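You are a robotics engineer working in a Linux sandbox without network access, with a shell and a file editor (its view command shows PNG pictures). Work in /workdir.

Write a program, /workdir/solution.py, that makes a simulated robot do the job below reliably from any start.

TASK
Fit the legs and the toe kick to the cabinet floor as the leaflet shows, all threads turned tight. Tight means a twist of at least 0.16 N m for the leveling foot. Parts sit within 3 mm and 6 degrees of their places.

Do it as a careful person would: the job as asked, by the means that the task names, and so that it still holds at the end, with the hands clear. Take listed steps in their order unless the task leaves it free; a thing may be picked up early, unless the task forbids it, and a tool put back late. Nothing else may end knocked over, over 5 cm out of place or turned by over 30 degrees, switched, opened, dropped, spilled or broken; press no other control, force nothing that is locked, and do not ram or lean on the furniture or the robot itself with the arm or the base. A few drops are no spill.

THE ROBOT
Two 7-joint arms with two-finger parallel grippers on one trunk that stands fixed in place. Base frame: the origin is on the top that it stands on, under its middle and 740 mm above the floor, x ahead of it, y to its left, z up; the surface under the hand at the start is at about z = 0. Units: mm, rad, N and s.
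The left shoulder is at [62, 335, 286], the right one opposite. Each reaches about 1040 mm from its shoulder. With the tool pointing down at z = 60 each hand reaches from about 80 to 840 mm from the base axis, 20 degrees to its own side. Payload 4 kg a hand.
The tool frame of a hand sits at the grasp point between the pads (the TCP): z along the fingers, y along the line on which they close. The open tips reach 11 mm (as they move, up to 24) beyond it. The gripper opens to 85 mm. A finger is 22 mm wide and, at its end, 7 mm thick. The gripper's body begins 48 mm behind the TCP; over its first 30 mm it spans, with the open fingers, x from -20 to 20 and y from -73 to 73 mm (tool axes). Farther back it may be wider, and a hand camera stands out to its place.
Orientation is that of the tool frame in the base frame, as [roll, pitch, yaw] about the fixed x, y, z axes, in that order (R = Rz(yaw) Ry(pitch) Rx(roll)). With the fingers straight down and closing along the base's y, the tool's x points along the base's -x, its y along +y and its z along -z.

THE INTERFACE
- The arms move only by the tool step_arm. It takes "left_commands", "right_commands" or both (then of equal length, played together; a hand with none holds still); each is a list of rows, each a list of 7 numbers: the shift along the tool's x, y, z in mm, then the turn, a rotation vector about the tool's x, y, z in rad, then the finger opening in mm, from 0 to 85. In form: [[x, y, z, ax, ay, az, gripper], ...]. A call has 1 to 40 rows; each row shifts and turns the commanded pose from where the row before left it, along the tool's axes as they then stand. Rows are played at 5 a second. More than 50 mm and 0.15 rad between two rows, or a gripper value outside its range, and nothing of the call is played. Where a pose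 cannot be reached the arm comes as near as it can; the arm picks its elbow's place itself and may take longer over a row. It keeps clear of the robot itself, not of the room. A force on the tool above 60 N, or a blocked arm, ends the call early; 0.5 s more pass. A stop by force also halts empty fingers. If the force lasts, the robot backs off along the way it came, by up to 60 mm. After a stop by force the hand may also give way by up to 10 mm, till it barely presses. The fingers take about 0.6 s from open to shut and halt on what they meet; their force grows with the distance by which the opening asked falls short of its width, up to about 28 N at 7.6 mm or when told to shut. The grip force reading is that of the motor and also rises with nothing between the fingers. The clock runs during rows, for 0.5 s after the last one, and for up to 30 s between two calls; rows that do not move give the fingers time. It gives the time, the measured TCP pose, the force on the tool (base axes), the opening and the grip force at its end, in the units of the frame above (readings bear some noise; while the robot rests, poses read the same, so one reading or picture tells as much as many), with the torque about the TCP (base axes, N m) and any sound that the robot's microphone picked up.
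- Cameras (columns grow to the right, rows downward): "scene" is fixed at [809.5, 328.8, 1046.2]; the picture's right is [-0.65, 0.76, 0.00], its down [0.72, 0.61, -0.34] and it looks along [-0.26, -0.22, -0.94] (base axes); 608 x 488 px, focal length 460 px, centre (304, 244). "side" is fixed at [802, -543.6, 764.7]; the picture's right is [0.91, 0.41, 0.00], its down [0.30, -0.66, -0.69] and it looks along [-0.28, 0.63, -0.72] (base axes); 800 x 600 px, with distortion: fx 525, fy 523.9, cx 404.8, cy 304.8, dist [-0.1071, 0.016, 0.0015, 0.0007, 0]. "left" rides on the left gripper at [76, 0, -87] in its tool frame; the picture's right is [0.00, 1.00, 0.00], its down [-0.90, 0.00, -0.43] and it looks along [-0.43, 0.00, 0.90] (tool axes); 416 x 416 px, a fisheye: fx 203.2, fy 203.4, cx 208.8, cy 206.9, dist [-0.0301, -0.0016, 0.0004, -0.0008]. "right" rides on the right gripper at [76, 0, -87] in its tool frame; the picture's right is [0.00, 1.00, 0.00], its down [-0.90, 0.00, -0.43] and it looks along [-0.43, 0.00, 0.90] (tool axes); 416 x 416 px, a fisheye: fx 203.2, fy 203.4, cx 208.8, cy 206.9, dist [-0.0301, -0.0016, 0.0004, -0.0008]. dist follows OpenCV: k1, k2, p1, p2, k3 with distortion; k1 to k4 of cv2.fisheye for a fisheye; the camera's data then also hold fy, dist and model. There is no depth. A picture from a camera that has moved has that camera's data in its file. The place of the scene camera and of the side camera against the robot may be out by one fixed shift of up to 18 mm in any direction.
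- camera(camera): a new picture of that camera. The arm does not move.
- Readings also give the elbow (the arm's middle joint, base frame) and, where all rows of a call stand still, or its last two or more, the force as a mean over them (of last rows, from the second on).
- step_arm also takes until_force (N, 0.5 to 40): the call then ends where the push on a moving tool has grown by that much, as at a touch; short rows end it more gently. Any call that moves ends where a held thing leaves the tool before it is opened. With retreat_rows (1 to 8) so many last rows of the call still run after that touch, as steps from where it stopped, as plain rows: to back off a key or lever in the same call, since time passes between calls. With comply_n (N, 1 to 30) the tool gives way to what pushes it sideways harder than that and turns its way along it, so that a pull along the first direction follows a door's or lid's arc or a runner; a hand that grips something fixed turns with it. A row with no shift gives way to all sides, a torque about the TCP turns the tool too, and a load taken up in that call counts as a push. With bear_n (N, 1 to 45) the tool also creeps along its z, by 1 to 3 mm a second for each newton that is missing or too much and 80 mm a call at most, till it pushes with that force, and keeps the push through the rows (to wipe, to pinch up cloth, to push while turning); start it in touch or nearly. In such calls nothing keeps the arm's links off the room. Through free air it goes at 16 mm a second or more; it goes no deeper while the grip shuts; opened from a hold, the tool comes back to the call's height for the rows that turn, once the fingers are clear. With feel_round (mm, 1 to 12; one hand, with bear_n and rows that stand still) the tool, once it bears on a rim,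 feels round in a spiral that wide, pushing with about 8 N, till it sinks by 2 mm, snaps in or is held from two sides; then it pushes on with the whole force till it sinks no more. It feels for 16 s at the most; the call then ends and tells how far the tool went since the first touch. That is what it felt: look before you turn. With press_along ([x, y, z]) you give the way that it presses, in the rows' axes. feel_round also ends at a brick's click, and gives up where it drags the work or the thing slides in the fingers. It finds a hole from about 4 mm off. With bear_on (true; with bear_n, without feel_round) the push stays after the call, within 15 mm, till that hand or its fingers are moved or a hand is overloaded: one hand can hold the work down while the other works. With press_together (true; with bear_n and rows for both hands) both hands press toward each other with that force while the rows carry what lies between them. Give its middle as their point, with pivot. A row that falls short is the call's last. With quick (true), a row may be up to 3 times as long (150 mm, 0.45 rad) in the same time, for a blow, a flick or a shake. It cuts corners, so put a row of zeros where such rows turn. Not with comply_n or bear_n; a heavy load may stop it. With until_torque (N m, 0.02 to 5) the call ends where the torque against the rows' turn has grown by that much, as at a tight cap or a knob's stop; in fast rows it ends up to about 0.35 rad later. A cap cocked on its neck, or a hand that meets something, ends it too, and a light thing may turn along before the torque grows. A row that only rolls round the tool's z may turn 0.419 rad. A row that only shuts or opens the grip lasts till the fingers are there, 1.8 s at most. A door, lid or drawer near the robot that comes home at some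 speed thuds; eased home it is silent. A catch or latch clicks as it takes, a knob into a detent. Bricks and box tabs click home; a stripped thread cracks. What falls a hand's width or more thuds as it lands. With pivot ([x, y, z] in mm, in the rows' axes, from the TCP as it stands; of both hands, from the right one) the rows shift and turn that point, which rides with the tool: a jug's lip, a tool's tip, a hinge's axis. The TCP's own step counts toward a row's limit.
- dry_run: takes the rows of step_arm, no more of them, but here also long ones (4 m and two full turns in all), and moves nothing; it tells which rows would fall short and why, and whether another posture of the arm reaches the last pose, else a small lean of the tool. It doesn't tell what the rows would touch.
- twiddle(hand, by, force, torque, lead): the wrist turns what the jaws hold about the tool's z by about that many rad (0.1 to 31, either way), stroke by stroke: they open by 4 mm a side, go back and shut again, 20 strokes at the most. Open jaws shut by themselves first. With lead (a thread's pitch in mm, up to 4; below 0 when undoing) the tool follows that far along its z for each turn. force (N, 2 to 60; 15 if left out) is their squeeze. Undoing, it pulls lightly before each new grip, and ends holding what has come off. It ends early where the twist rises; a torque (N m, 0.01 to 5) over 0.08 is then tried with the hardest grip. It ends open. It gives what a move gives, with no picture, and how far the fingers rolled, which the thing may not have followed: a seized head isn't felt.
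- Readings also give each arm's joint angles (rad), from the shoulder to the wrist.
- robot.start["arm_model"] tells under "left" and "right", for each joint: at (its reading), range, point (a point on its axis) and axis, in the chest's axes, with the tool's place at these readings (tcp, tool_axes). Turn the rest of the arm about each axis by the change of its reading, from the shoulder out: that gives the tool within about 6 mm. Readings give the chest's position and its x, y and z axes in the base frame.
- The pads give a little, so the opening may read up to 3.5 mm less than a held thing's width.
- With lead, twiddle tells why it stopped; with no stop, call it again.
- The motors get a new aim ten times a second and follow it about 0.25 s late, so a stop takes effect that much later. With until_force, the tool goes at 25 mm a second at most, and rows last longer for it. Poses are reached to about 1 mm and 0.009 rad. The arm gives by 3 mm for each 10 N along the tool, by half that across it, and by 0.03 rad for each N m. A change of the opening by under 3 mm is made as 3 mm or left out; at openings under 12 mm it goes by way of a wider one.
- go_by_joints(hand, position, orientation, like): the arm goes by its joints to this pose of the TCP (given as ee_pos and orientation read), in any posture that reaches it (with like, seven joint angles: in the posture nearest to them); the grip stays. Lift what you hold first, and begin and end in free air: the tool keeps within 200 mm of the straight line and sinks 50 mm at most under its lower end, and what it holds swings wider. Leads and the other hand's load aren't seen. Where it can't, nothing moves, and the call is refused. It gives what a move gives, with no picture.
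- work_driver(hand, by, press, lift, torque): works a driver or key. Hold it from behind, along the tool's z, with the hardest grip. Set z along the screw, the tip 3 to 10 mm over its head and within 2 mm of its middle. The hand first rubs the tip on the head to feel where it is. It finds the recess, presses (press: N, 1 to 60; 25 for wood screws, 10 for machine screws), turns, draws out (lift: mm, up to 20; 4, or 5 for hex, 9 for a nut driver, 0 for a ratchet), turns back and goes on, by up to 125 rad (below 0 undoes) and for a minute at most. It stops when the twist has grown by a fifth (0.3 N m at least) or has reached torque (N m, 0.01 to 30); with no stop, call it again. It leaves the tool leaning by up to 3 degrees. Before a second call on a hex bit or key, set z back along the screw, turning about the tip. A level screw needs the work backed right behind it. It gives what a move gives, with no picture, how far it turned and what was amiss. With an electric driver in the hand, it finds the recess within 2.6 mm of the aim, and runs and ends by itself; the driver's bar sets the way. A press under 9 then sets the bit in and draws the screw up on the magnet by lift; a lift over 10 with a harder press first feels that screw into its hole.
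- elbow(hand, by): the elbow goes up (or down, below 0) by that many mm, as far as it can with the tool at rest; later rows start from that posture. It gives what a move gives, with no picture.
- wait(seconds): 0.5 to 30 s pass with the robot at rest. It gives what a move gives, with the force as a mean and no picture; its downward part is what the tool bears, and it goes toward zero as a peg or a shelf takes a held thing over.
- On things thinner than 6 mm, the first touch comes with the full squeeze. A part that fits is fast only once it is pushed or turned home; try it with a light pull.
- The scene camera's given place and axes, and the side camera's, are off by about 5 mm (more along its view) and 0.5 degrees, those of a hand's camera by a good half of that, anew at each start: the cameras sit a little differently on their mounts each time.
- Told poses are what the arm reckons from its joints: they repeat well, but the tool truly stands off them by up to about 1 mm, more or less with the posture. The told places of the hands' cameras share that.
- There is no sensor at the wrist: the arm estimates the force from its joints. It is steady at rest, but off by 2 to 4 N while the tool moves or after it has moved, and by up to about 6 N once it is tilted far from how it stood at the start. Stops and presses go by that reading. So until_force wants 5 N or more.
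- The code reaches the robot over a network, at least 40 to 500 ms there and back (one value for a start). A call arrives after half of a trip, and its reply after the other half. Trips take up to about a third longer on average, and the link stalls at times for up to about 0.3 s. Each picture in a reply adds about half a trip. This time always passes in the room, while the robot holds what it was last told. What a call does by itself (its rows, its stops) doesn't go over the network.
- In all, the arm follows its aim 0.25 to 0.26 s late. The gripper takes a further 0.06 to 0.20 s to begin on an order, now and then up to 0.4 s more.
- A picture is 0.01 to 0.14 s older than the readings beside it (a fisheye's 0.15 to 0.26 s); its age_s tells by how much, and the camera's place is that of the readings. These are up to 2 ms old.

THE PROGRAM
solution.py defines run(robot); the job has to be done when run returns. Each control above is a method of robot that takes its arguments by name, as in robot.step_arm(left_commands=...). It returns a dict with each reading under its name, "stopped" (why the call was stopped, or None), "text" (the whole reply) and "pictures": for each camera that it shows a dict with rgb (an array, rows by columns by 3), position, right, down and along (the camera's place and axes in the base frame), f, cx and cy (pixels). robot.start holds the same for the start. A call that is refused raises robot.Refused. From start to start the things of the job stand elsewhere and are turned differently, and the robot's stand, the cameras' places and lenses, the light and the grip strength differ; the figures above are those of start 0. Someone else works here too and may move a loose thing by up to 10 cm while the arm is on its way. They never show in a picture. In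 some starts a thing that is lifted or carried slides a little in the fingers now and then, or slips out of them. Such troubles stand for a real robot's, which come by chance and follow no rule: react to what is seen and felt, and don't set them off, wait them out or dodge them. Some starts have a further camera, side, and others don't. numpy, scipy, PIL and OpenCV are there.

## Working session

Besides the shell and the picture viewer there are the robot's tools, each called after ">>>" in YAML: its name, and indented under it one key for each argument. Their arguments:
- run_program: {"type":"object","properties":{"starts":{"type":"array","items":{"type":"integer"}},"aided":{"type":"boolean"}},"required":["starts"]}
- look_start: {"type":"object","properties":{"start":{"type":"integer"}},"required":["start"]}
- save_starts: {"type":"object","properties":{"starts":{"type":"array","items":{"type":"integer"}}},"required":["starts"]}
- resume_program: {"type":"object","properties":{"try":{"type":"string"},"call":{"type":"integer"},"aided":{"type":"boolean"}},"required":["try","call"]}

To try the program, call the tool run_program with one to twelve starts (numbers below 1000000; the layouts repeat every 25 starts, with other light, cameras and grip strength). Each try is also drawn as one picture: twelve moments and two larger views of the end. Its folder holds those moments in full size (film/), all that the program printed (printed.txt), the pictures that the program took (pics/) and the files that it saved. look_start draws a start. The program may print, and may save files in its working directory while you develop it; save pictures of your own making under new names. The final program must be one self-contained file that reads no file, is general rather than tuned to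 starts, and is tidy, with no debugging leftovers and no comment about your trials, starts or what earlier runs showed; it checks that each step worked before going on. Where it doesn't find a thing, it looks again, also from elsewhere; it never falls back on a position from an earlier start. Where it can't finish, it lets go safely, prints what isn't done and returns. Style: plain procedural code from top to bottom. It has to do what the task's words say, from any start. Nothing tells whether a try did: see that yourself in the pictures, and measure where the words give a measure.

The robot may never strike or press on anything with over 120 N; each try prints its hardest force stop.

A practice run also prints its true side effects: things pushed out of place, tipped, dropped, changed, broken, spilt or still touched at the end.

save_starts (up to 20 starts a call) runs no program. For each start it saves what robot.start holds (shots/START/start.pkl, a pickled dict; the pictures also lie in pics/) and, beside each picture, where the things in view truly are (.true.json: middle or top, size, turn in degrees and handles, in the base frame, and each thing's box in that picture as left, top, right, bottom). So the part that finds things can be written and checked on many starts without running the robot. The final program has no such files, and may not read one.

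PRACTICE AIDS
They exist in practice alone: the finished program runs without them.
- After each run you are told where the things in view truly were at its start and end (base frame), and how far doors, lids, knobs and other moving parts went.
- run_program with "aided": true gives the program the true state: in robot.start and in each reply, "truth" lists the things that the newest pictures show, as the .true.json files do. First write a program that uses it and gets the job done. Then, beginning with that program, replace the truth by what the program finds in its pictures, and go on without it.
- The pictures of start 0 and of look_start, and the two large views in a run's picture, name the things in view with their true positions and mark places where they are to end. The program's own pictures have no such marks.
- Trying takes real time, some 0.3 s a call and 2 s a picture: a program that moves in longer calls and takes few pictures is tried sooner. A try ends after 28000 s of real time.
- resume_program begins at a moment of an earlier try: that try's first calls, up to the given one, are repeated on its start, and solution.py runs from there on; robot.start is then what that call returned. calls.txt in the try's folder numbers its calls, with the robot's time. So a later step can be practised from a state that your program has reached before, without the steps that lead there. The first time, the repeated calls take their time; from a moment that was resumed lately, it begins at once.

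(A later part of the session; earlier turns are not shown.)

```bash
cd /workdir; cat src/d_search.py src/e_motion.py
```

```text
# ---------------------------------------------------------------- searching the table

CELL = 5
TABLE = np.stack(np.meshgrid(np.arange(40, 801, CELL), np.arange(-680, 681, CELL), indexing="ij"), -1)


def off_table(places):
    return (places[..., 0] > 745) | (np.abs(places[..., 1]) > 620)


def border(half_x, half_y, out):
    return opening_rim(rectangle(-half_x - out, half_x + out, -half_y - out, half_y + out), 0)[:, 0, :2]


def leaflet_sides(height, half):
    return [(97 - height * 193 / 266, side * half) for side in (1, -1)]


# What a big thing looks like from above: map, height, points, weight.
TEMPLATES = {
    "floor": [("white", 18, border(130, 150, -8), 0.6), ("white", 18, border(130, 150, 8), -0.6),
              ("dark", 34, SOCKETS, 0.3), ("dark", 34, [(102, 105), (102, -105)], 0.15),
              ("dark", 34, [(-102, 105), (-102, -105)], -0.15)],
    "rack": [("pale", 34, border(150, 130, -8), 1), ("pale", 34, border(150, 130, 8), -1),
             ("dark", 34, [(15, 0), (100, 0), (15, -85), (100, -85)], 0.4)],
    "stand": [("pale", 18, border(95, 100, -8), 1), ("pale", 18, border(95, 100, 8), -1),
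              ("dark", 18, [(45, 45), (45, -45), (-45, 45), (-45, -45)], 0.4)],
    "leaflet": [("paper", 5, [(x, y) for y in range(-200, 201, 10)], weight)
                for x, weight in ((90, 0.4), (107, -0.4))]
    + [("paper", height, leaflet_sides(height, half), weight)
       for height in (18, 34, 60, 90, 130) for half, weight in ((205, 0.12), (218, -0.12))],
}


def layer(views, key, height, cells=TABLE):
    """A map of the level at that height: the mean of what the views show there."""
    points = np.dstack([cells, np.full(cells.shape[:2], height)]).astype(np.float32)
    total = weights = 0
    for view in views:
        pixels = project(view, points)
        offset = view["camera"][:3, 3] - points
        weight = sample(view["free"], pixels) * offset[..., 2] ** 2 / (offset * offset).sum(-1)
        total, weights = total + weight * sample(view[key], pixels), weights + weight
    return (total / np.maximum(weights, 1.2)).astype(np.float32)


def front_edge(views):
    """How far ahead the table ends: where the colour changes the most, all across it."""
    cells = TABLE[TABLE[:, 0, 0] > 550, 40:-40]
    profile = np.median(layer(views, "paper", 0, cells), axis=1)
    return cells[np.abs(profile[3:] - profile[:-3]).argmax(), 0, 0] + 1.5 * CELL


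def find_big(kind, views, things=()):
    """The pose on the table at which a big thing's template fits best, and how well."""
    parts = TEMPLATES[kind] + [("taken", 0, 0.85 * SHAPES[kind]["edges"][::5, 0, :2], -3)]
    layers = {name: layer(views, *name) for name in {part[:2] for part in TEMPLATES[kind]}}
    layers["taken", 0] = np.any([off_table(TABLE)] + [
        distance_to(SHAPES[thing["kind"]], thing["pose"], np.dstack([TABLE, np.full(TABLE.shape[:2], 5)])) < 0
        for thing in things], axis=0).astype(np.float32)
    best, pose, half = -np.inf, None, 50
    for heading in range(0, 360, 3):
        turn, score = turned(Z, heading), 0
        for key, height, points, weight in parts:
            cells = np.round(np.array(points) @ turn[:2, :2].T / CELL).astype(int) + half
            kernel = np.zeros((2 * half + 1,) * 2, np.float32)
            np.add.at(kernel, tuple(cells.T), weight / len(cells))
            score = score + cv2.filter2D(layers[key, height], -1, kernel, borderType=cv2.BORDER_CONSTANT)
        if score.max() > best:
            best = score.max()
            pose = frame((*TABLE.reshape(-1, 2)[score.argmax()], 0)) @ turn
    pose, _ = fit("sockets" if kind == "floor" else kind, pose, views, [5, 5, 0.01, 0.01, 0.01, 2], things)
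    return pose, best


def top_below(things, place):
    """The height of the table, or of the flat thing, under a place."""
    return max([0] + [FLAT_TOPS[thing["kind"]] for thing in things if thing["kind"] in FLAT_TOPS
                      and distance_to(SHAPES[thing["kind"]], thing["pose"], [[*place[:2], 10]])[0] < -6])


def patches_at(views, things, place, half, key="dark"):
    """Small pictures round a place: +1 where the colour is seen, -1 where it is not, and 0 where
    the place is hidden or a known thing accounts for the colour."""
    size, patches = 80, []
    for view in views:
        towards = place - view["camera"][:3, 3]
        distance = np.linalg.norm(towards)
        camera = frame(view["camera"][:3, 3], swing(Z, towards / distance))
        focal = distance * size / (2 * half)
        spread = (np.dstack(np.meshgrid(np.arange(size), np.arange(size))) - size / 2 + 1e-3) / focal
        angle = np.linalg.norm(spread, axis=2, keepdims=True)
        points = apply(camera, distance * np.dstack([spread / angle * np.sin(angle), np.cos(angle)]))
        pixels = project(view, points)
        known = sample(view["free"], pixels)
        if known[30:50, 30:50].mean() < 0.3 or towards[2] > -0.45 * distance:
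            continue
        for thing in things:
            if thing["kind"] in TALL_THINGS:
                known *= entry_of_rays(SHAPES[thing["kind"]], thing["pose"], camera[:3, 3],
                                       points.reshape(-1, 3)).reshape(size, size) > 1
        patch = {"camera": camera, "focal": np.array([focal, focal]), "centre": size / 2,
                 "dist": np.zeros(4), "distance": distance}
        colour = sample(view[key], pixels)
        if key == "dark":
            explained = np.zeros((size, size), np.uint8)
            for thing in things:
                if thing["kind"] in DARK_PARTS:
                    paint(explained, patch, SHAPES[DARK_PARTS[thing["kind"]]], thing["pose"])
            known *= 1 - widened(explained, 1)
        patches.append(dict(patch, votes=(2 * colour - 1) * known, known=known))
    return sorted(patches, key=lambda patch: patch["distance"])[:8]


def votes_for(kind, pose, patches, lowest=0):
    """The votes under the thing's silhouettes, and the most that there could have been."""
    votes = known = 0
    for patch in patches:
        inside = paint(np.zeros(patch["votes"].shape, np.uint8), patch, SHAPES[kind], pose, lowest) > 0
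        votes, known = votes + patch["votes"][inside].sum(), known + patch["known"][inside].sum()
    return votes, known


def climb(kind, pose, patches, lowest, steps, freedoms=(0, 1, 5)):
    """Shifts and turns the thing, by ever smaller steps, for as long as it gains votes."""
    best, nudges = votes_for(kind, pose, patches, lowest)[0], np.eye(6)[list(freedoms)]
    for step in steps:
        for _ in range(5):
            before = best
            for nudge in np.vstack([nudges, -nudges]) * step:
                middle = apply(pose, SHAPES[kind]["middle"])
                tried = (frame(middle + nudge[:3], nudge[3:] / SHAPES[kind]["radius"])
                         @ frame(-middle) @ pose)
                votes = votes_for(kind, tried, patches, lowest)[0]
                if votes > best and apply(tried, SHAPES[kind]["hull"])[:, 2].min() > -3:
                    best, pose = votes, tried
            if best == before:
                break
    return best, pose


def resting(kind, place, top, heading, tilt, roll=0):
    """The pose of a part that rests on a level, with its middle over the place."""
    shape = SHAPES[kind]
    pose = (turned(Z, heading) @ turned(Y if kind == "board" else X, tilt) @ turned(Z, roll)
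            @ frame(-shape["middle"]))
    return frame((*place[:2], top - apply(pose, shape["hull"])[:, 2].min())) @ pose


def turned_like(pose, other):
    """The pose, turned about its own axis as the other one is."""
    return pose @ turned(Z, yaw_of(inverse(pose) @ other))


def refine(kind, pose, views, things, slack=(3, 3, 3, 6, 6, 12), about=None, reaches=(5, 4, 3, 2.5, 2.5)):
    """Fits a part to its edges, trying the turns about its axis that look alike from afar."""
    if kind == "board":
        return fit(kind, pose, views, np.minimum(slack, (9, 9, 9, 0.2, 0.2, 1.5)), things, about, reaches)
    pose, _ = fit(kind, pose, views, slack, things, about, reaches[:2])
    tries = [(*fit(kind, pose @ turned(Z, angle), views, slack, things, about, reaches[2:]), angle)
             for angle in LIKE_TURNS.get(kind, [0])]
    pose, matched, _ = max(tries, key=lambda tried: tried[1] + 0.02 * (tried[2] == 0))
    for stand in things:        # its square holes hide a tenon, but they also tell how it is turned
        if ((kind, stand["kind"]) == ("tube", "stand") and tilt_of(pose) < 10
                and distance_to(SHAPES["stand"], stand["pose"], apply(pose, [(0, 0, 6)]))[0] < -4):
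            pose = turned_like(pose, stand["pose"])
    return pose, matched


def alike(kind, first, second, limit=5):
    """Whether two poses put a part in the same place, whatever a round one's turn about its axis."""
    marks = [(0, 0, 0), (0, 0, 30)] + [(30, 0, 0)] * (kind in ("ring", "board"))
    return np.linalg.norm(apply(first, marks) - apply(second, marks), axis=1).max() < limit


def identify_on_leg(kind, tube, views, things):
    """The ring round a tube, or the foot in it, if close views show one."""
    poses = [tube["pose"] @ frame((0, 0, along)) @ turned(Z, heading) @ turned(Y, tilt)
             for (along, tilt), heading in itertools.product(*ON_LEG[kind])]
    tries = [fit(kind, pose, views, (1.5, 1.5, 6, 5, 5, 8), things, pose @ frame(SHAPES[kind]["middle"]),
                 (8, 5, 3, 2.5)) for pose in poses if apply(pose, SHAPES[kind]["hull"])[:, 2].min() > -8]
    pose, matched = max(tries, key=lambda tried: tried[1], default=(None, 0))
    return {"kind": kind, "pose": pose} if matched > 0.45 else None


def identify(place, kinds, views, things):
    """The part that best explains the dark patch, or the board's orange one, at a place, or None."""
    patches = patches_at(views, things, place, *((230, "orange") if "board" in kinds else (75, "dark")))
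    if len(patches) < 2:
        return None
    top, found = top_below(things, place), []
    for kind in kinds:
        for tilt, sunk, odds in RESTS[kind]:
            headings = range(0, 360, 10) if kind in ("ring", "board") or tilt % 180 else [0]
            poses = [resting(kind, place, top - sunk, heading, tilt) for heading in headings if top >= sunk]
            for first in range(0, len(poses), 6):
                pose = max(poses[first:first + 6],
                           key=lambda pose: votes_for(kind, pose, patches[:5], top)[0])
                found.append((*climb(kind, pose, patches, top, (8, 4, 2)), kind, odds))
    found.sort(key=lambda item: -item[0] * item[3])
    found = [item for rank, item in enumerate(found)
             if not any(item[2] == other[2] and alike(item[2], item[1], other[1]) for other in found[:rank])]
    found = found[:6] + [(*climb(kind, pose, patches, top, (6, 3, 1.5), range(6)), kind, 0.75)
                         for _, pose, kind, _ in found[:2]]
    best, near = None, sorted(views, key=lambda view: np.linalg.norm(view["camera"][:3, 3] - place))[:8]
    for votes, pose, kind, odds in found:
        if votes < max(0.7 * found[0][0], 150):
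            continue
        pose, matched = refine(kind, pose, near, things)
        votes, known = votes_for(kind, pose, patches, top)
        merit = votes * (0.3 + matched) * odds
        if best is None or merit > best["merit"]:
            best = {"kind": kind, "pose": pose, "merit": merit, "matched": matched,
                    "purity": votes / max(known, 1)}
    return best


def lumps(views, things, cells, key="dark", radius=35):
    """The middles of lumps of a colour that no known thing accounts for, strongest first."""
    heights = np.arange(10, 115 if key == "orange" else 90, 12)
    volume = np.dstack([layer(views, key, height, cells) for height in heights])
    points = np.concatenate(np.broadcast_arrays(cells[:, :, None], heights[:, None] * [1, 1]), -1)[..., :3]
    for thing in things:
        near = np.linalg.norm(points - thing["pose"][:3, 3], axis=-1) < 2 * SHAPES[thing["kind"]]["radius"]
        near &= volume > 0.1
        volume[near] *= distance_to(SHAPES[thing["kind"]], thing["pose"], points[near]) > (
            8 if thing["kind"] not in ("rack", "stand") else 0)
    volume = np.clip(volume - 0.35, 0, 1)
    smooth = ndimage.gaussian_filter(volume.sum(2), 2)
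    spots = []
    for cell in np.argwhere((smooth == ndimage.maximum_filter(smooth, radius // 5)) & (smooth > 0.3)):
        place = points[cell[0], cell[1], 0]
        for _ in range(3):
            weights = volume * (apart(points, place) < radius)
            place = np.tensordot(weights, points, 3) / weights.sum()
        spots.append((smooth[tuple(cell)], place))
    return [place for _, place in sorted(spots, key=lambda spot: -spot[0])]


# ---------------------------------------------------------------- the arms

UPPER_ARM, FOREARM, WRIST_BEHIND = 420.9, 314.3, 309.5
SIDE = {"left": 1, "right": -1}


def pointing_down(place, heading=0.0, lean=0.0):
    """A tool pose with the camera towards the heading; a lean raises the camera's side."""
    return frame(place) @ turned(Z, heading) @ turned(X, 180) @ turned(Y, lean)


def tool_pose(job, hand):
    pose = frame(job["last"][hand + "_ee_pos"])
    pose[:3, :3] = Rotation.from_euler("xyz", job["last"][hand + "_orientation"]).as_matrix()
    return pose


def joints_of(job, hand):
    return np.array(job["last"][hand + "_joint angles"], float)


def arm_of(start, hand):
    told = start["arm_model"][hand]
    chest = frame(start["chest position"])
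    chest[:3, :3] = np.array(start["chest axes"]).T
    tool = frame(told["tcp"])
    tool[:3, :3] = Rotation.from_matrix(np.array(told["tool_axes"]).T).as_matrix()
    points = apply(chest, told["point"])
    return {"at": np.array(told["at"]), "range": np.array(told["range"]), "tool": chest @ tool,
            "points": points, "axes": unit(np.array(told["axis"]) @ chest[:3, :3].T),
            "shoulder": np.r_[points[0, :2], points[1, 2]]}


def forward(arm, joints):
    """The tool's pose at these joint angles."""
    pose = np.eye(4)
    for point, axis, angle in zip(arm["points"], arm["axes"], joints - arm["at"]):
        pose = pose @ frame(point, axis * angle) @ frame(-point)
    return pose @ arm["tool"]


def posture(arm, poses):
    """The joint angles for tool poses, with the elbow straight above the line to the wrist."""
    def dot(a, b):
        return (a * b).sum(-1)

    along, across = poses[..., :3, 2], -poses[..., :3, 1]
    wrist = poses[..., :3, 3] - WRIST_BEHIND * along - arm["shoulder"]
    span, out = np.linalg.norm(wrist, axis=-1), unit(wrist * (1, 1, 0))
    rise = np.arcsin(wrist[..., 2] / span) + np.arccos(
        np.clip((UPPER_ARM ** 2 + span ** 2 - FOREARM ** 2) / (2 * UPPER_ARM * span), -1, 1))
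    upper = np.cos(rise)[..., None] * out + np.sin(rise)[..., None] * Z
    fore, elbow_axis = unit(wrist - UPPER_ARM * upper), np.cross(Z, out)
    hinge = unit(np.cross(fore, along))
    side = np.sign(arm["shoulder"][1])
    return np.stack([-side * np.arctan2(out[..., 1], out[..., 0]), np.pi / 2 - rise, 0 * rise,
                     np.arccos(dot(upper, fore).clip(-1, 1)),
                     side * np.arctan2(dot(hinge, np.cross(fore, elbow_axis)), dot(hinge, elbow_axis)),
                     np.arccos(dot(fore, along).clip(-1, 1)),
                     side * np.arctan2(dot(across, np.cross(along, hinge)), dot(across, hinge))], axis=-1)


def strain(arm, poses):
    """How hard each pose is for the arm: 0 with ease, infinite near a stop or a singular posture."""
    angles = posture(arm, poses)
    angles[..., [0, 4, 6]] = np.abs(angles[..., [0, 4, 6]])
    shares = np.array([(angles[..., joint] - easy) / (limit - easy) for joint, easy, limit in (
        (0, 0.8, 1.3), (1, 0.3, 0.1), (3, 0.9, 0.45), (3, 2.1, 2.42), (4, 0.7, 1.5),
        (5, 0.7, 0.35), (5, 1.7, 1.92), (6, 1.2, 2.7))]).clip(0)
    return np.where(shares.max(0) < 1, (shares ** 2).sum(0), np.inf)


def line(start, end, step):
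    """Evenly spaced poses from start to end."""
    shift, turn = end[:3, 3] - start[:3, 3], rotation_vector(end @ inverse(start))
    count = int(max(np.linalg.norm(shift) / step, np.linalg.norm(turn) / 0.12)) + 1
    return [frame(start[:3, 3] + shift * share, turn * share) @ frame(-start[:3, 3]) @ start
            for share in np.arange(1, count + 1) / count]


def order(job, control, **arguments):
    """Gives the robot an order. Returns why it was refused or stopped early, or None."""
    try:
        job["last"] = getattr(job["robot"], control)(**arguments)
    except job["robot"].Refused as refusal:
        return f"refused: {refusal}"
    return job["last"]["stopped"]


def play(job, hand, poses, opening=None, **options):
    """Moves the tool through the poses. Returns why it stopped early, or None."""
    if opening is not None:
        job["opening"][hand] = float(opening)
    before, rows, stop = tool_pose(job, hand), [], None
    for pose in poses:
        step = inverse(before) @ pose
        rows.append([*step[:3, 3].tolist(), *rotation_vector(step).tolist(), job["opening"][hand]])
        before = pose
    for first in range(0, len(rows), 40):
        stop = stop or order(job, "step_arm", **{hand + "_commands": rows[first:first + 40]}, **options)
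    return stop


def move(job, hand, goal, opening=None, step=30, **options):
    """A straight move."""
    return play(job, hand, line(tool_pose(job, hand), goal, step) + ([] if options else [goal]),
                opening, **options)


def swing_to(job, hand, goal, halvings=2):
    """A move by the joints, through free air; in halves if it is refused. Returns why it failed, or None."""
    arm = job["arms"][hand]
    stop = order(job, "go_by_joints", hand=hand, position=goal[:3, 3].tolist(),
                 orientation=Rotation.from_matrix(goal[:3, :3]).as_euler("xyz").tolist(),
                 like=posture(arm, goal).tolist())
    if halvings and (stop or "").startswith("refused"):
        halfway = forward(arm, (joints_of(job, hand) + posture(arm, goal)) / 2)
        return swing_to(job, hand, halfway, halvings - 1) or swing_to(job, hand, goal, halvings - 1)
    return stop
```

```bash
cd /workdir; cat src/f_plans.py src/g_looks.py
```

```text
# ---------------------------------------------------------------- planning

APPROACH = 60           # the straight last stretch to a grip, and the first one away from it
ABOVE_ALL = 150         # no part of the job stands as high as this
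PARKING = (480, 420, 290)       # where the left hand waits; the right one mirrors it
LEANS = (0, 10, 20, *range(30, 181, 15))
# Ways to grip: the point between the pads, the width there, the camera's headings round the part,
# how far the finger tips may reach past that point (the farther, the firmer), and a cost.
HOLDS = {"tube": [((0, 0, 74), 32, range(0, 360, 15), (17, 12, 7, 3), 0),
                  ((0, 0, 42), 32, range(0, 360, 15), (8, 3), 1.5)],
         "foot": [((0, 0, 35), 47.5, range(15, 360, 30), (9, 4.5, 2), 0),
                  ((0, 0, 13), 19, range(0, 360, 15), (9, 5), 1)],
         "ring": [((0, 0, 10), 41, (0, 180), (7, 4), 0), ((7.5, 0, 10), 56, (90, 270), (6.5, 4), 1),
                  ((39, 0, 14), 30, (0, 180), (4,), 7)],
         "board": [((0, 0, 67), 12, (90, 270), (19,), 0)]}
RESTING_TILTS = {"tube": [[0], [90]], "ring": [[0], [90]], "foot": [[0], [61, 90], [180]], "board": []}
# How far above its seat a part first meets what takes it.
TRAVEL_IN = {"tube": 22, "ring": 68, "foot": 16, "board": 100}


def shifted(poses, shift):
    poses = np.array(poses)
    poses[..., :3, 3] += shift
    return poses


def at_height(pose, height):
    return shifted(pose, Z * (height - pose[2, 3]))


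def backed(poses, distance):
    """Tool poses drawn back along the fingers."""
    return shifted(poses, -distance * poses[..., :3, 2])


def obstacles(job, hand, *left_out):
    other = HANDS[1 - HANDS.index(hand)]
    return ([thing for thing in job["things"] if not any(thing is out for out in left_out)]
            + [{"kind": "gripper", "pose": tool_pose(job, other)}])


def room(tool, opening, things, load=None):
    """How near the gripper, and the part that it holds, come to the table or a thing; 30 at most."""
    points = gripper_shape(int(opening))["points"]
    if load is not None:
        points = np.vstack([points, apply(load["held"], SHAPES[load["kind"]]["edges"][::3, 0])])
    points = apply(tool, points)
    least = min(30, points[:, 2].min())
    for thing in things:
        shape = SHAPES[thing["kind"]]
        near = np.linalg.norm(points - apply(thing["pose"], shape["middle"]), axis=1) < shape["radius"] + 30
        if near.any():
            least = min(least, distance_to(shape, thing["pose"], points[near]).min())
    return least


def raised(arm, pose, height, slope=0.3):
    """The pose lifted towards a height, as far as the arm gets with ease. A stretched arm gets
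    higher if it also comes nearer, with this slope."""
    inward = unit((arm["shoulder"] - pose[:3, 3]) * (1, 1, 0))
    poses = np.array([shifted(pose, up * way) for up in np.linspace(0, max(0, height - pose[2, 3]), 8)
                      for way in (Z + slope * inward, Z)])
    return poses[max([0, *np.nonzero(np.isfinite(strain(arm, poses)))[0]])]


def routes(job, hand, goal, opening, load=None):
    """Free ways to a goal: the poses between which the arm goes by its joints, high enough for it."""
    arm, start, things = job["arms"][hand], tool_pose(job, hand), obstacles(job, hand, load)
    hangs = 30 if load is None else SHAPES[load["kind"]]["radius"] * (2 if load["kind"] != "board" else 0.6)
    heights = [ABOVE_ALL + hangs + extra for extra in (0, 40, -30, 90)]
    if apart(goal[:3, 3], start[:3, 3]) < 130:
        heights = [0, max(start[2, 3], goal[2, 3]) + 30] + heights
    hub = pointing_down((480, SIDE[hand] * 250, 240))
    margin = min(16, max(room(raised(arm, start, height), opening, things, load) for height in heights)) - 1
    for between, slope, height in itertools.product(([], [hub]), (0, 0.3), heights):
        corners = [raised(arm, pose, height, slope) for pose in [start, *between, goal]]
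        joints = posture(arm, np.array(corners))
        joints[0] += joints_of(job, hand) - posture(arm, start)
        swept = (forward(arm, angles) for first, last in zip(joints, joints[1:])
                 for angles in np.linspace(first, last, int(np.abs(last - first).max() / 0.07) + 2))
        if (all(room(pose, opening, things, load) > margin for pose in swept)
                and all(room(pose, opening, things, load) > min(5, room(end, opening, things, load) - 1)
                        for end, corner in ((start, corners[0]), (goal, corners[-1]))
                        for pose in line(end, corner, 20))):
            yield corners


def viewpoints(job, hand, place, taken, part=None):
    """Tool poses from which the camera sees a place, best first, and not as the taken views do."""
    arm, things, start = job["arms"][hand], obstacles(job, hand), tool_pose(job, hand)
    options = list(itertools.product(range(0, 360, 20), (-30, -15, 0, 15, 30, 45), (115, 170)))
    poses = np.array([pointing_down(place, heading, lean) @ frame((0, 0, -distance))
                      for heading, lean, distance in options])
    eyes = poses[:, :3, :3] @ np.array([76, 0, -87]) + poses[:, :3, 3]
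    costs = (strain(arm, poses) + [abs(lean + 10) / 40 + distance / 150 for _, lean, distance in options]
             + np.linalg.norm(poses[:, :3, :3] - start[:3, :3], axis=(1, 2)) / 4)
    for view in taken:
        costs += np.clip(unit(eyes - place) @ unit(view["camera"][:3, 3] - place) - 0.8, 0, 1) * 20
    screens = [(SHAPES[thing["kind"]], thing["pose"]) for thing in things
               if thing is not part or thing["kind"] == "board"]
    for index in np.argsort(costs)[:np.isfinite(costs).sum()]:
        if room(poses[index], 85, things) > 20 and all(
                entry_of_rays(shape, pose, eyes[index], place[None])[0] > 0.95 for shape, pose in screens):
            yield poses[index]


@functools.lru_cache(maxsize=None)
def grips_of(kind):
    """All grips on a kind of part: the tool in the part's frame, the width, and a cost."""
    grips = []
    for point, width, headings, depths, cost in HOLDS[kind]:
        for heading, depth, lean in itertools.product(headings, depths, {*LEANS, *(-a for a in LEANS)}):
            end_on = max(0, 1 - abs(lean - 25) / 22) if kind == "tube" else 0
            grips.append((pointing_down(point, heading, lean) @ frame((0, 0, depth - finger_tip(width))),
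                          width, 0.6 * (1 - depth / depths[0]) + 1.5 * end_on + cost))
    return [np.array(column) for column in zip(*grips)]


def hover_over(tools, kind):
    """From where the camera sees both the held part and the place that takes it."""
    aside = 30 + 70 * tools[..., 2:3, 0].clip(0)        # a lean brings the camera over the part
    return shifted(tools, Z * (TRAVEL_IN[kind] + 35) - aside * unit(tools[..., :3, 0] * (1, 1, 0)))


def lean_cost(tools, most):
    leans = np.degrees(np.arccos(np.clip(-tools[..., 2, 2], -1, 1)))
    return np.where(leans < most, leans / 45 + (leans / 45) ** 2, np.inf)


def reach_cost(job, hand, *tools):
    """The most strain in poses that the hand takes in turn, which keep off where the other one waits."""
    waiting = np.multiply(PARKING, (1, -SIDE[hand], 1))
    return np.where(apart(tools[0][..., :3, 3], waiting) > 170,
                    np.max([strain(job["arms"][hand], poses) for poses in tools], axis=0), np.inf)


def free_opening(tool, width, part, things, margin):
    """The widest fitting opening with which the fingers can come to a grip and leave it, or None.

    With the part in them they have to pass straight up or down, with this margin.
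    """
    if room(tool, width, things) < 1.4 or any(room(shifted(tool, Z * up), width, things) < margin
                                              for up in (20, 45, 75)):
        return None
    for opening in (width + 24, width + 12):
        if all(room(backed(tool, back), opening, things) > 1.4 + back / 15
               and room(backed(tool, back), opening, [part]) > 1 for back in (0, 15, 35, APPROACH)):
            return opening
    return None


def plans(job, part, goals, start=None):
    """Ways to bring a part from its place, or a start, to one of the goals, best first.

    A goal is a pose and the cost of going on from there, which is nothing for a seat.
    """
    kind, things, options = part["kind"], others(job, part), []
    start = part["pose"] if start is None else start
    ends, end_costs = np.array([pose for pose, _ in goals]), np.array([cost for _, cost in goals])
    steep = np.isfinite(lean_cost(start @ grips_of(kind)[0], 62))
    grips, widths, grip_costs = (column[steep] for column in grips_of(kind))
    takes, puts = start @ grips, ends[None] @ grips[:, None]
    put_costs = end_costs + 1.5 * lean_cost(puts, np.where(end_costs > 0, 62, 52))
    for hand in HANDS:
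        costs = (grip_costs + lean_cost(takes, 62) + max(0, -SIDE[hand] * start[1, 3]) / 80
                 + reach_cost(job, hand, takes, backed(takes, APPROACH), shifted(takes, Z * 80)))
        pairs = np.nonzero(np.isfinite(costs[:, None] + put_costs))
        totals = costs[pairs[0]] + put_costs[pairs] + reach_cost(
            job, hand, puts[pairs], backed(puts[pairs], APPROACH), hover_over(puts[pairs], kind))
        options += [(total, hand, grip, end) for total, grip, end in zip(totals, *pairs) if total < np.inf]
    openings = {}
    for cost, hand, grip, end in sorted(options):
        take, put, width = takes[grip], puts[grip, end], widths[grip]
        if grip not in openings:
            openings[grip] = free_opening(take, width, dict(part, pose=start), things, 1.4)
        release = openings[grip] and free_opening(put, width, dict(part, pose=ends[end]), things,
                                                  9 if end_costs[end] else 2.5)
        if release:
            yield {"hand": hand, "grip": grips[grip], "width": width, "opening": openings[grip],
                   "release": release, "goal": ends[end], "cost": cost}


def seat_of(job, kind, socket):
    """Where a part belongs. A foot's seat is where it stands in the bore, before it is turned."""
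    floor = job["floor"]["pose"]
    if kind == "board":
        return floor @ frame((115.3, 0, PANEL_TOP))
    return floor @ frame((*SOCKETS[socket], {"tube": PANEL_TOP, "ring": SOCKET_TOP, "foot": 92}[kind]))


def seat_goals(job, kind, socket):
    turns = {"tube": range(0, 360, 90), "foot": range(0, 360, 15)}.get(kind, [0])
    return [(seat_of(job, kind, socket) @ turned(Z, angle), 0) for angle in turns]


def rest_goals(job, part, tilts, onward):
    """Free places to set a part down with such tilts, from which it can go on to an onward goal."""
    kind, goals, roll = part["kind"], [], np.degrees(np.arctan2(*part["pose"][2, :2]))
    places = [apply(job["floor"]["pose"], (x, 0, PANEL_TOP)) for x in (0, -70, 70)]
    if any(tilts):
        places += [(x, y, 0) for x in (440, 500, 560, 620) for y in range(-495, 496, 55)
                   if x < job["table edge"] - 65]
    for place, heading, tilt in itertools.product(places, range(0, 360, 30), tilts):
        pose = resting(kind, place, place[2], heading, tilt, roll)
        points = apply(pose, SHAPES[kind]["edges"][:, 0])
        if all(distance_to(SHAPES[thing["kind"]], thing["pose"], points).min() > 12
               for thing in others(job, part) if not (place[2] and thing is job["floor"])):
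            goals += [(pose, 0.1 + plan["cost"] + 0.6 * (not place[2]))
                      for plan in itertools.islice(plans(job, part, onward, pose), 1)]
    return goals


def cheapest(goals, tilts, count):
    """The best goals of each tilt."""
    goals = sorted(goals, key=lambda goal: goal[1])
    return [goal for tilt in tilts for goal in [g for g in goals if abs(tilt_of(g[0]) - tilt) < 1][:count]]


def stages(job, part, socket):
    """Goals for a part: its seat, and then rests upright, lying and upside down, each a step farther."""
    onward = seat_goals(job, part["kind"], socket)
    yield onward
    for tilts in RESTING_TILTS[part["kind"]]:
        goals = rest_goals(job, part, tilts, onward)
        onward = onward + cheapest(goals, tilts, 36 // len(tilts))
        if any(tilts) and tilt_of(part["pose"]) > 150:      # it can be laid down on any of its sides
            goals = [(pose @ turned(Z, angle), cost) for pose, cost in cheapest(goals, tilts, 30)
                     for angle in range(0, 360, 30)]
        yield goals


def slides(job, part):
    """Straight shifts that bring a part into the open without leaving its level, best first."""
    things, middle = others(job, part), middle_of(part)
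    level = top_below(things, middle)
    body = apply(part["pose"], SHAPES[part["kind"]]["edges"][::3, 0]) + (0, 0, 4)
    around = np.array([(*(middle[:2] + offset), level + 8)
                       for radius in (25, 45, 65) for offset in circle(radius)])
    limits = np.maximum((job["table edge"] - 25, 520), np.abs(middle[:2]))
    headings = [yaw_of(thing["pose"]) + angle for thing in things if thing["kind"] in FLAT_TOPS
                for angle in range(0, 360, 90)] + list(range(0, 360, 15))

    def gaps(points):
        return np.min([distance_to(SHAPES[thing["kind"]], thing["pose"], points) for thing in things], axis=0)

    def passable(shift):
        return (all(np.abs(middle + shift)[:2] <= limits) and top_below(things, middle + shift) == level
                and gaps(body + shift).min() > min(0, gaps(body).min()) - 2)

    options = []
    for heading in headings:
        shifts = itertools.takewhile(passable, apply(turned(Z, heading), np.outer(range(10, 301, 10), X)))
        options += sorted([((gaps(around + shift) < 0).sum() + np.linalg.norm(shift) / 25
                            + job["random"].uniform(0, 4), tuple(shift)) for shift in list(shifts)[2:]])[:2]
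    return [np.array(shift) for _, shift in sorted(options)]


def shoves(job, part):
    """Free pushes with shut fingers for a part that cannot be gripped, best first: hand, tool pose, shift."""
    things, middle = others(job, part), middle_of(part)
    for shift, height, heading in itertools.product(slides(job, part), (5, 14, 23), range(0, 360, 30)):
        over = pointing_down((*middle[:2], top_below(things, middle) + height + finger_tip(0)), heading)
        tool = next(tool for tool in (shifted(over, -unit(shift) * back) for back in itertools.count(15, 3))
                    if room(tool, 0, [part]) > 4)
        path = np.array([shifted(pose, Z * up) for up in (0, 25, APPROACH)
                         for pose in [tool] + line(tool, shifted(tool, shift + 5 * unit(shift)), 15)])
        hand = min(HANDS, key=lambda hand: reach_cost(job, hand, path).max())
        if np.isfinite(reach_cost(job, hand, path).max()) and all(room(pose, 0, things) > 2 for pose in path):
            yield hand, tool, shift + 5 * unit(shift)


# ---------------------------------------------------------------- getting about and looking

NEEDED = {"tube": 4, "ring": 2, "foot": 4, "board": 1}
# Place and heading of the left hand for the pictures of the table; the right one mirrors them.
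SURVEY = [(590, 480, 270, 90), (380, 430, 230, 100), (440, 290, 270, 90), (620, 290, 270, 90),
          (590, 120, 270, 90), (400, 130, 270, 90), (350, -10, 270, 90), (540, -20, 270, 90),
          (390, 210, 270, -90), (560, 440, 270, -90)]
# The same, from the floor's middle, for the pictures that tell how the camera sits.
FLOOR_VIEWS = [(0, 100, 190, -90), (0, -10, 130, -90), (-60, 0, 130, 0), (0, 10, 130, 90), (-80, 60, 200, 0)]


def others(job, *left_out):
    return [thing for thing in job["things"] if not any(thing is out for out in left_out)]


def middle_of(part):
    return apply(part["pose"], SHAPES[part["kind"]]["middle"])


def nearer_hand(part):
    return "left" if middle_of(part)[1] > 0 else "right"


def loose(job, kind):
    return [part for part in job["things"] if part["kind"] == kind and "socket" not in part]


def fitted(job, kind, socket):
    return next((part for part in job["things"] if (part["kind"], part.get("socket")) == (kind, socket)),
                None)


def missing_kinds(job):
    return [kind for kind, count in NEEDED.items() if sum(t["kind"] == kind for t in job["things"]) < count]


def look(job, hand):
    picture = job["robot"].camera(camera=hand)["pictures"][hand]
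    view = view_of(picture, hand, tool_pose(job, hand), job["last"][hand + "_grip_width"])
    return develop(job, view) if hand in job["wood"] else view


def set_fingers(job, hand, opening):
    return play(job, hand, [tool_pose(job, hand)], opening)


def travel(job, hand, goal, opening=None, load=None):
    """Takes the tool to a goal on a free way. Returns why it failed, or None."""
    opening = job["opening"][hand] if opening is None else opening
    widest = job["last"][hand + "_grip_width"] if load else max(opening, job["opening"][hand])
    stop = "no free way"
    for refusals in range(3):
        corners = next(itertools.islice(routes(job, hand, goal, widest, load), refusals, None), None)
        if corners is None:
            break
        stop = None
        if corners[0][2, 3] > tool_pose(job, hand)[2, 3] + 3:
            stop = move(job, hand, corners[0], opening)
        elif opening != job["opening"][hand]:
            stop = set_fingers(job, hand, opening)
        for corner in corners[1:]:
            stop = stop or swing_to(job, hand, corner)
        if corners[-1][2, 3] > goal[2, 3] + 1:
            stop = stop or move(job, hand, goal)
        if not (stop or "").startswith("refused"):
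            break
    if not stop and np.linalg.norm((tool_pose(job, hand) - goal)[:3, 3]) > 8:
        stop = "fell short"
    return stop


def park(job, hand):
    """Takes the hand up and to its own side, out of the other's way."""
    goal = pointing_down(np.multiply(PARKING, (1, SIDE[hand], 1)))
    if np.abs(tool_pose(job, hand) - goal).max() > 10 and travel(job, hand, goal, 85):
        move(job, hand, raised(job["arms"][hand], tool_pose(job, hand), PARKING[2]))
        swing_to(job, hand, goal)


def work_with(job, hand):
    park(job, HANDS[1 - HANDS.index(hand)])


def tour(job, hand, stations, origin=(0, 0, 0), load=None):
    """Pictures from a list of places and headings, as far as the hand gets to them."""
    poses = [pointing_down(np.add(origin, (x, SIDE[hand] * y, z)), SIDE[hand] * heading)
             for x, y, z, heading in stations]
    return [look(job, hand) for pose in poses
            if np.isfinite(strain(job["arms"][hand], pose)) and not travel(job, hand, pose, load=load)]


def look_at(job, hand, place, views, part=None):
    """Adds to the views one of the place from a new side."""
    for pose in itertools.islice(viewpoints(job, hand, np.array(place), views, part), 3):
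        if not travel(job, hand, pose):
            return views + [look(job, hand)]
    return views


def shift_floor(job, pose):
    """Gives the floor a new pose; what is fitted to it goes along."""
    change = frame(pose[:3, 3] * (1, 1, 0)) @ turned(Z, yaw_of(pose)) @ inverse(job["floor"]["pose"])
    for thing in job["things"]:
        if thing is job["floor"] or "socket" in thing:
            thing["pose"] = change @ thing["pose"]


def check_floor(job, views):
    """Updates the floor's pose from close views. False if it is not where it was."""
    pose, matched = fit("sockets", job["floor"]["pose"], views, (3, 3, 0.01, 0.01, 0.01, 1),
                        others(job, job["floor"]), reaches=(7, 5, 3, 2.5, 2.5))
    if matched > 0.35:
        shift_floor(job, pose)
    return matched > 0.35


def find_floor(job, views):
    pose, quality = find_big("floor", views, others(job, job["floor"]))
    if quality > 0.5:
        shift_floor(job, pose)
    return quality > 0.5


def follow_floor(job, hand, view, load=None):
    """Checks the floor in a close view. If it is not there, finds it anew and returns False."""
    if check_floor(job, [view]):
        return True
    find_floor(job, tour(job, hand, SURVEY[2:9], load=load) or [view])
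    return False


def find_parts(job, views, cells):
    """Adds the missing parts that the views show over these cells of the table, and returns them."""
    added = []
    for group, key, radius in ((["board"], "orange", 200), (["tube", "ring", "foot"], "dark", 35)):
        if not set(group) & set(missing_kinds(job)):
            continue
        for place in lumps(views, job["things"], cells, key, radius):
            kinds = [kind for kind in missing_kinds(job) if kind in group]
            if kinds and all(np.linalg.norm(middle_of(part) - place) > 25 for part in added):
                part = identify(place, kinds, views, job["things"])
                if (part and part["purity"] > 0.3 and (part["matched"] > 0.3 or key == "orange")
                        and not off_table(middle_of(part))):
                    added.append(part)
                    job["things"].append(part)
    return added


def search_legs(job, place=(0, 0, 0), radius=np.inf):
    """Looks for missing rings and feet on the tubes near a place."""
    for kind, tube in itertools.product(ON_LEG, [part for part in job["things"] if part["kind"] == "tube"]):
        if kind not in missing_kinds(job) or apart(middle_of(tube), place) > radius:
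            continue
        if all(part["kind"] != kind or apart(middle_of(tube), middle_of(part)) > 15
               for part in job["things"]):
            hand, views = nearer_hand(tube), []
            work_with(job, hand)
            for _ in range(3):
                views = look_at(job, hand, middle_of(tube), views, tube)
            part = views and identify_on_leg(kind, tube, views, job["things"])
            if part:
                job["things"].append({**part, "seen by": hand})


def calibrate_cameras(job, views):
    """Measures the cameras' colours and how they sit. False if the floor is not to be seen."""
    for hand in HANDS:
        job["wood"][hand] = wood_colour([view for view in views if view["hand"] == hand])
    if not find_floor(job, [develop(job, view) for view in views]):
        return False
    for hand in HANDS[::-1]:
        work_with(job, hand)
        close = tour(job, hand, FLOOR_VIEWS, job["floor"]["pose"][:3, 3])
        own = close + [develop(job, view) for view in views if view["hand"] == hand]
        mount = job["mounts"][hand]
        if calibrate(job, hand, job["floor"]["pose"], own)[1] < 0.45:
            job["mounts"][hand] = mount
            return False
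    return True


def survey(job):
    """Looks over the whole table and finds everything anew that is not fitted."""
    views, aside = [], job["random"].uniform(-30, 30, 3) * job["calibrated"]
    for hand in HANDS:
        work_with(job, hand)
        views += tour(job, hand, SURVEY, aside)
    if any(sum(view["hand"] == hand for view in views) < 4 for hand in HANDS):
        return
    job["calibrated"] = job["calibrated"] or calibrate_cameras(job, views)
    before = job["things"]
    job["things"] = [thing for thing in before if thing["kind"] in ("arm base", "floor") or "socket" in thing]
    floor_seen = find_floor(job, [develop(job, view) for view in views])
    job["table edge"] = front_edge(views)
    for kind in ("rack", "stand", "leaflet"):
        pose, quality = find_big(kind, views, job["things"])
        job["things"] += ([{"kind": kind, "pose": pose}] if quality > 0.4
                          else [thing for thing in before if thing["kind"] == kind])
    if floor_seen:
        find_parts(job, views, TABLE)
        search_legs(job)


def search_near(job, hand, part, views=()):
    """Forgets where a part was, and looks for it round that place, then all over the table.

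    If it has moved untouched, other things may have moved too.
    """
    missing, accounted_for = missing_kinds(job), part.get("touched")
    job["things"], place, views = others(job, part), middle_of(part), list(views)
    for _ in range(4 - len(views)):
        views = look_at(job, hand, (*place[:2], 70), views)
    first = np.clip((place[:2] - TABLE[0, 0]) // CELL - 40, 0, None).astype(int)
    cells = TABLE[first[0]:first[0] + 81, first[1]:first[1] + 81]
    for found in find_parts(job, views, cells) if views and cells.size else []:
        found["failures"] = part.get("failures", 0)
        if apart(middle_of(found), place) < 25:
            accounted_for = True
            if found["kind"] != "board":
                found["seen by"] = hand
    search_legs(job, place, 70)
    if set(missing_kinds(job)) - set(missing) or not accounted_for:
        survey(job)


def inspect(job, hand, part):
    """Measures a loose part from close by, or finds where it has gone."""
    work_with(job, hand)
    views = []
    for mark in (MARKS[part["kind"]] * 2)[:2]:
        views = look_at(job, hand, apply(part["pose"], mark), views, part)
    pose, matched = refine(part["kind"], part["pose"], views, others(job, part)) if views else (None, 0)
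    if matched > (0.45 if part["kind"] == "board" else 0.6):
        part.update({"pose": pose, "matched": matched, "seen by": hand})
    else:
        search_near(job, hand, part, views)
```

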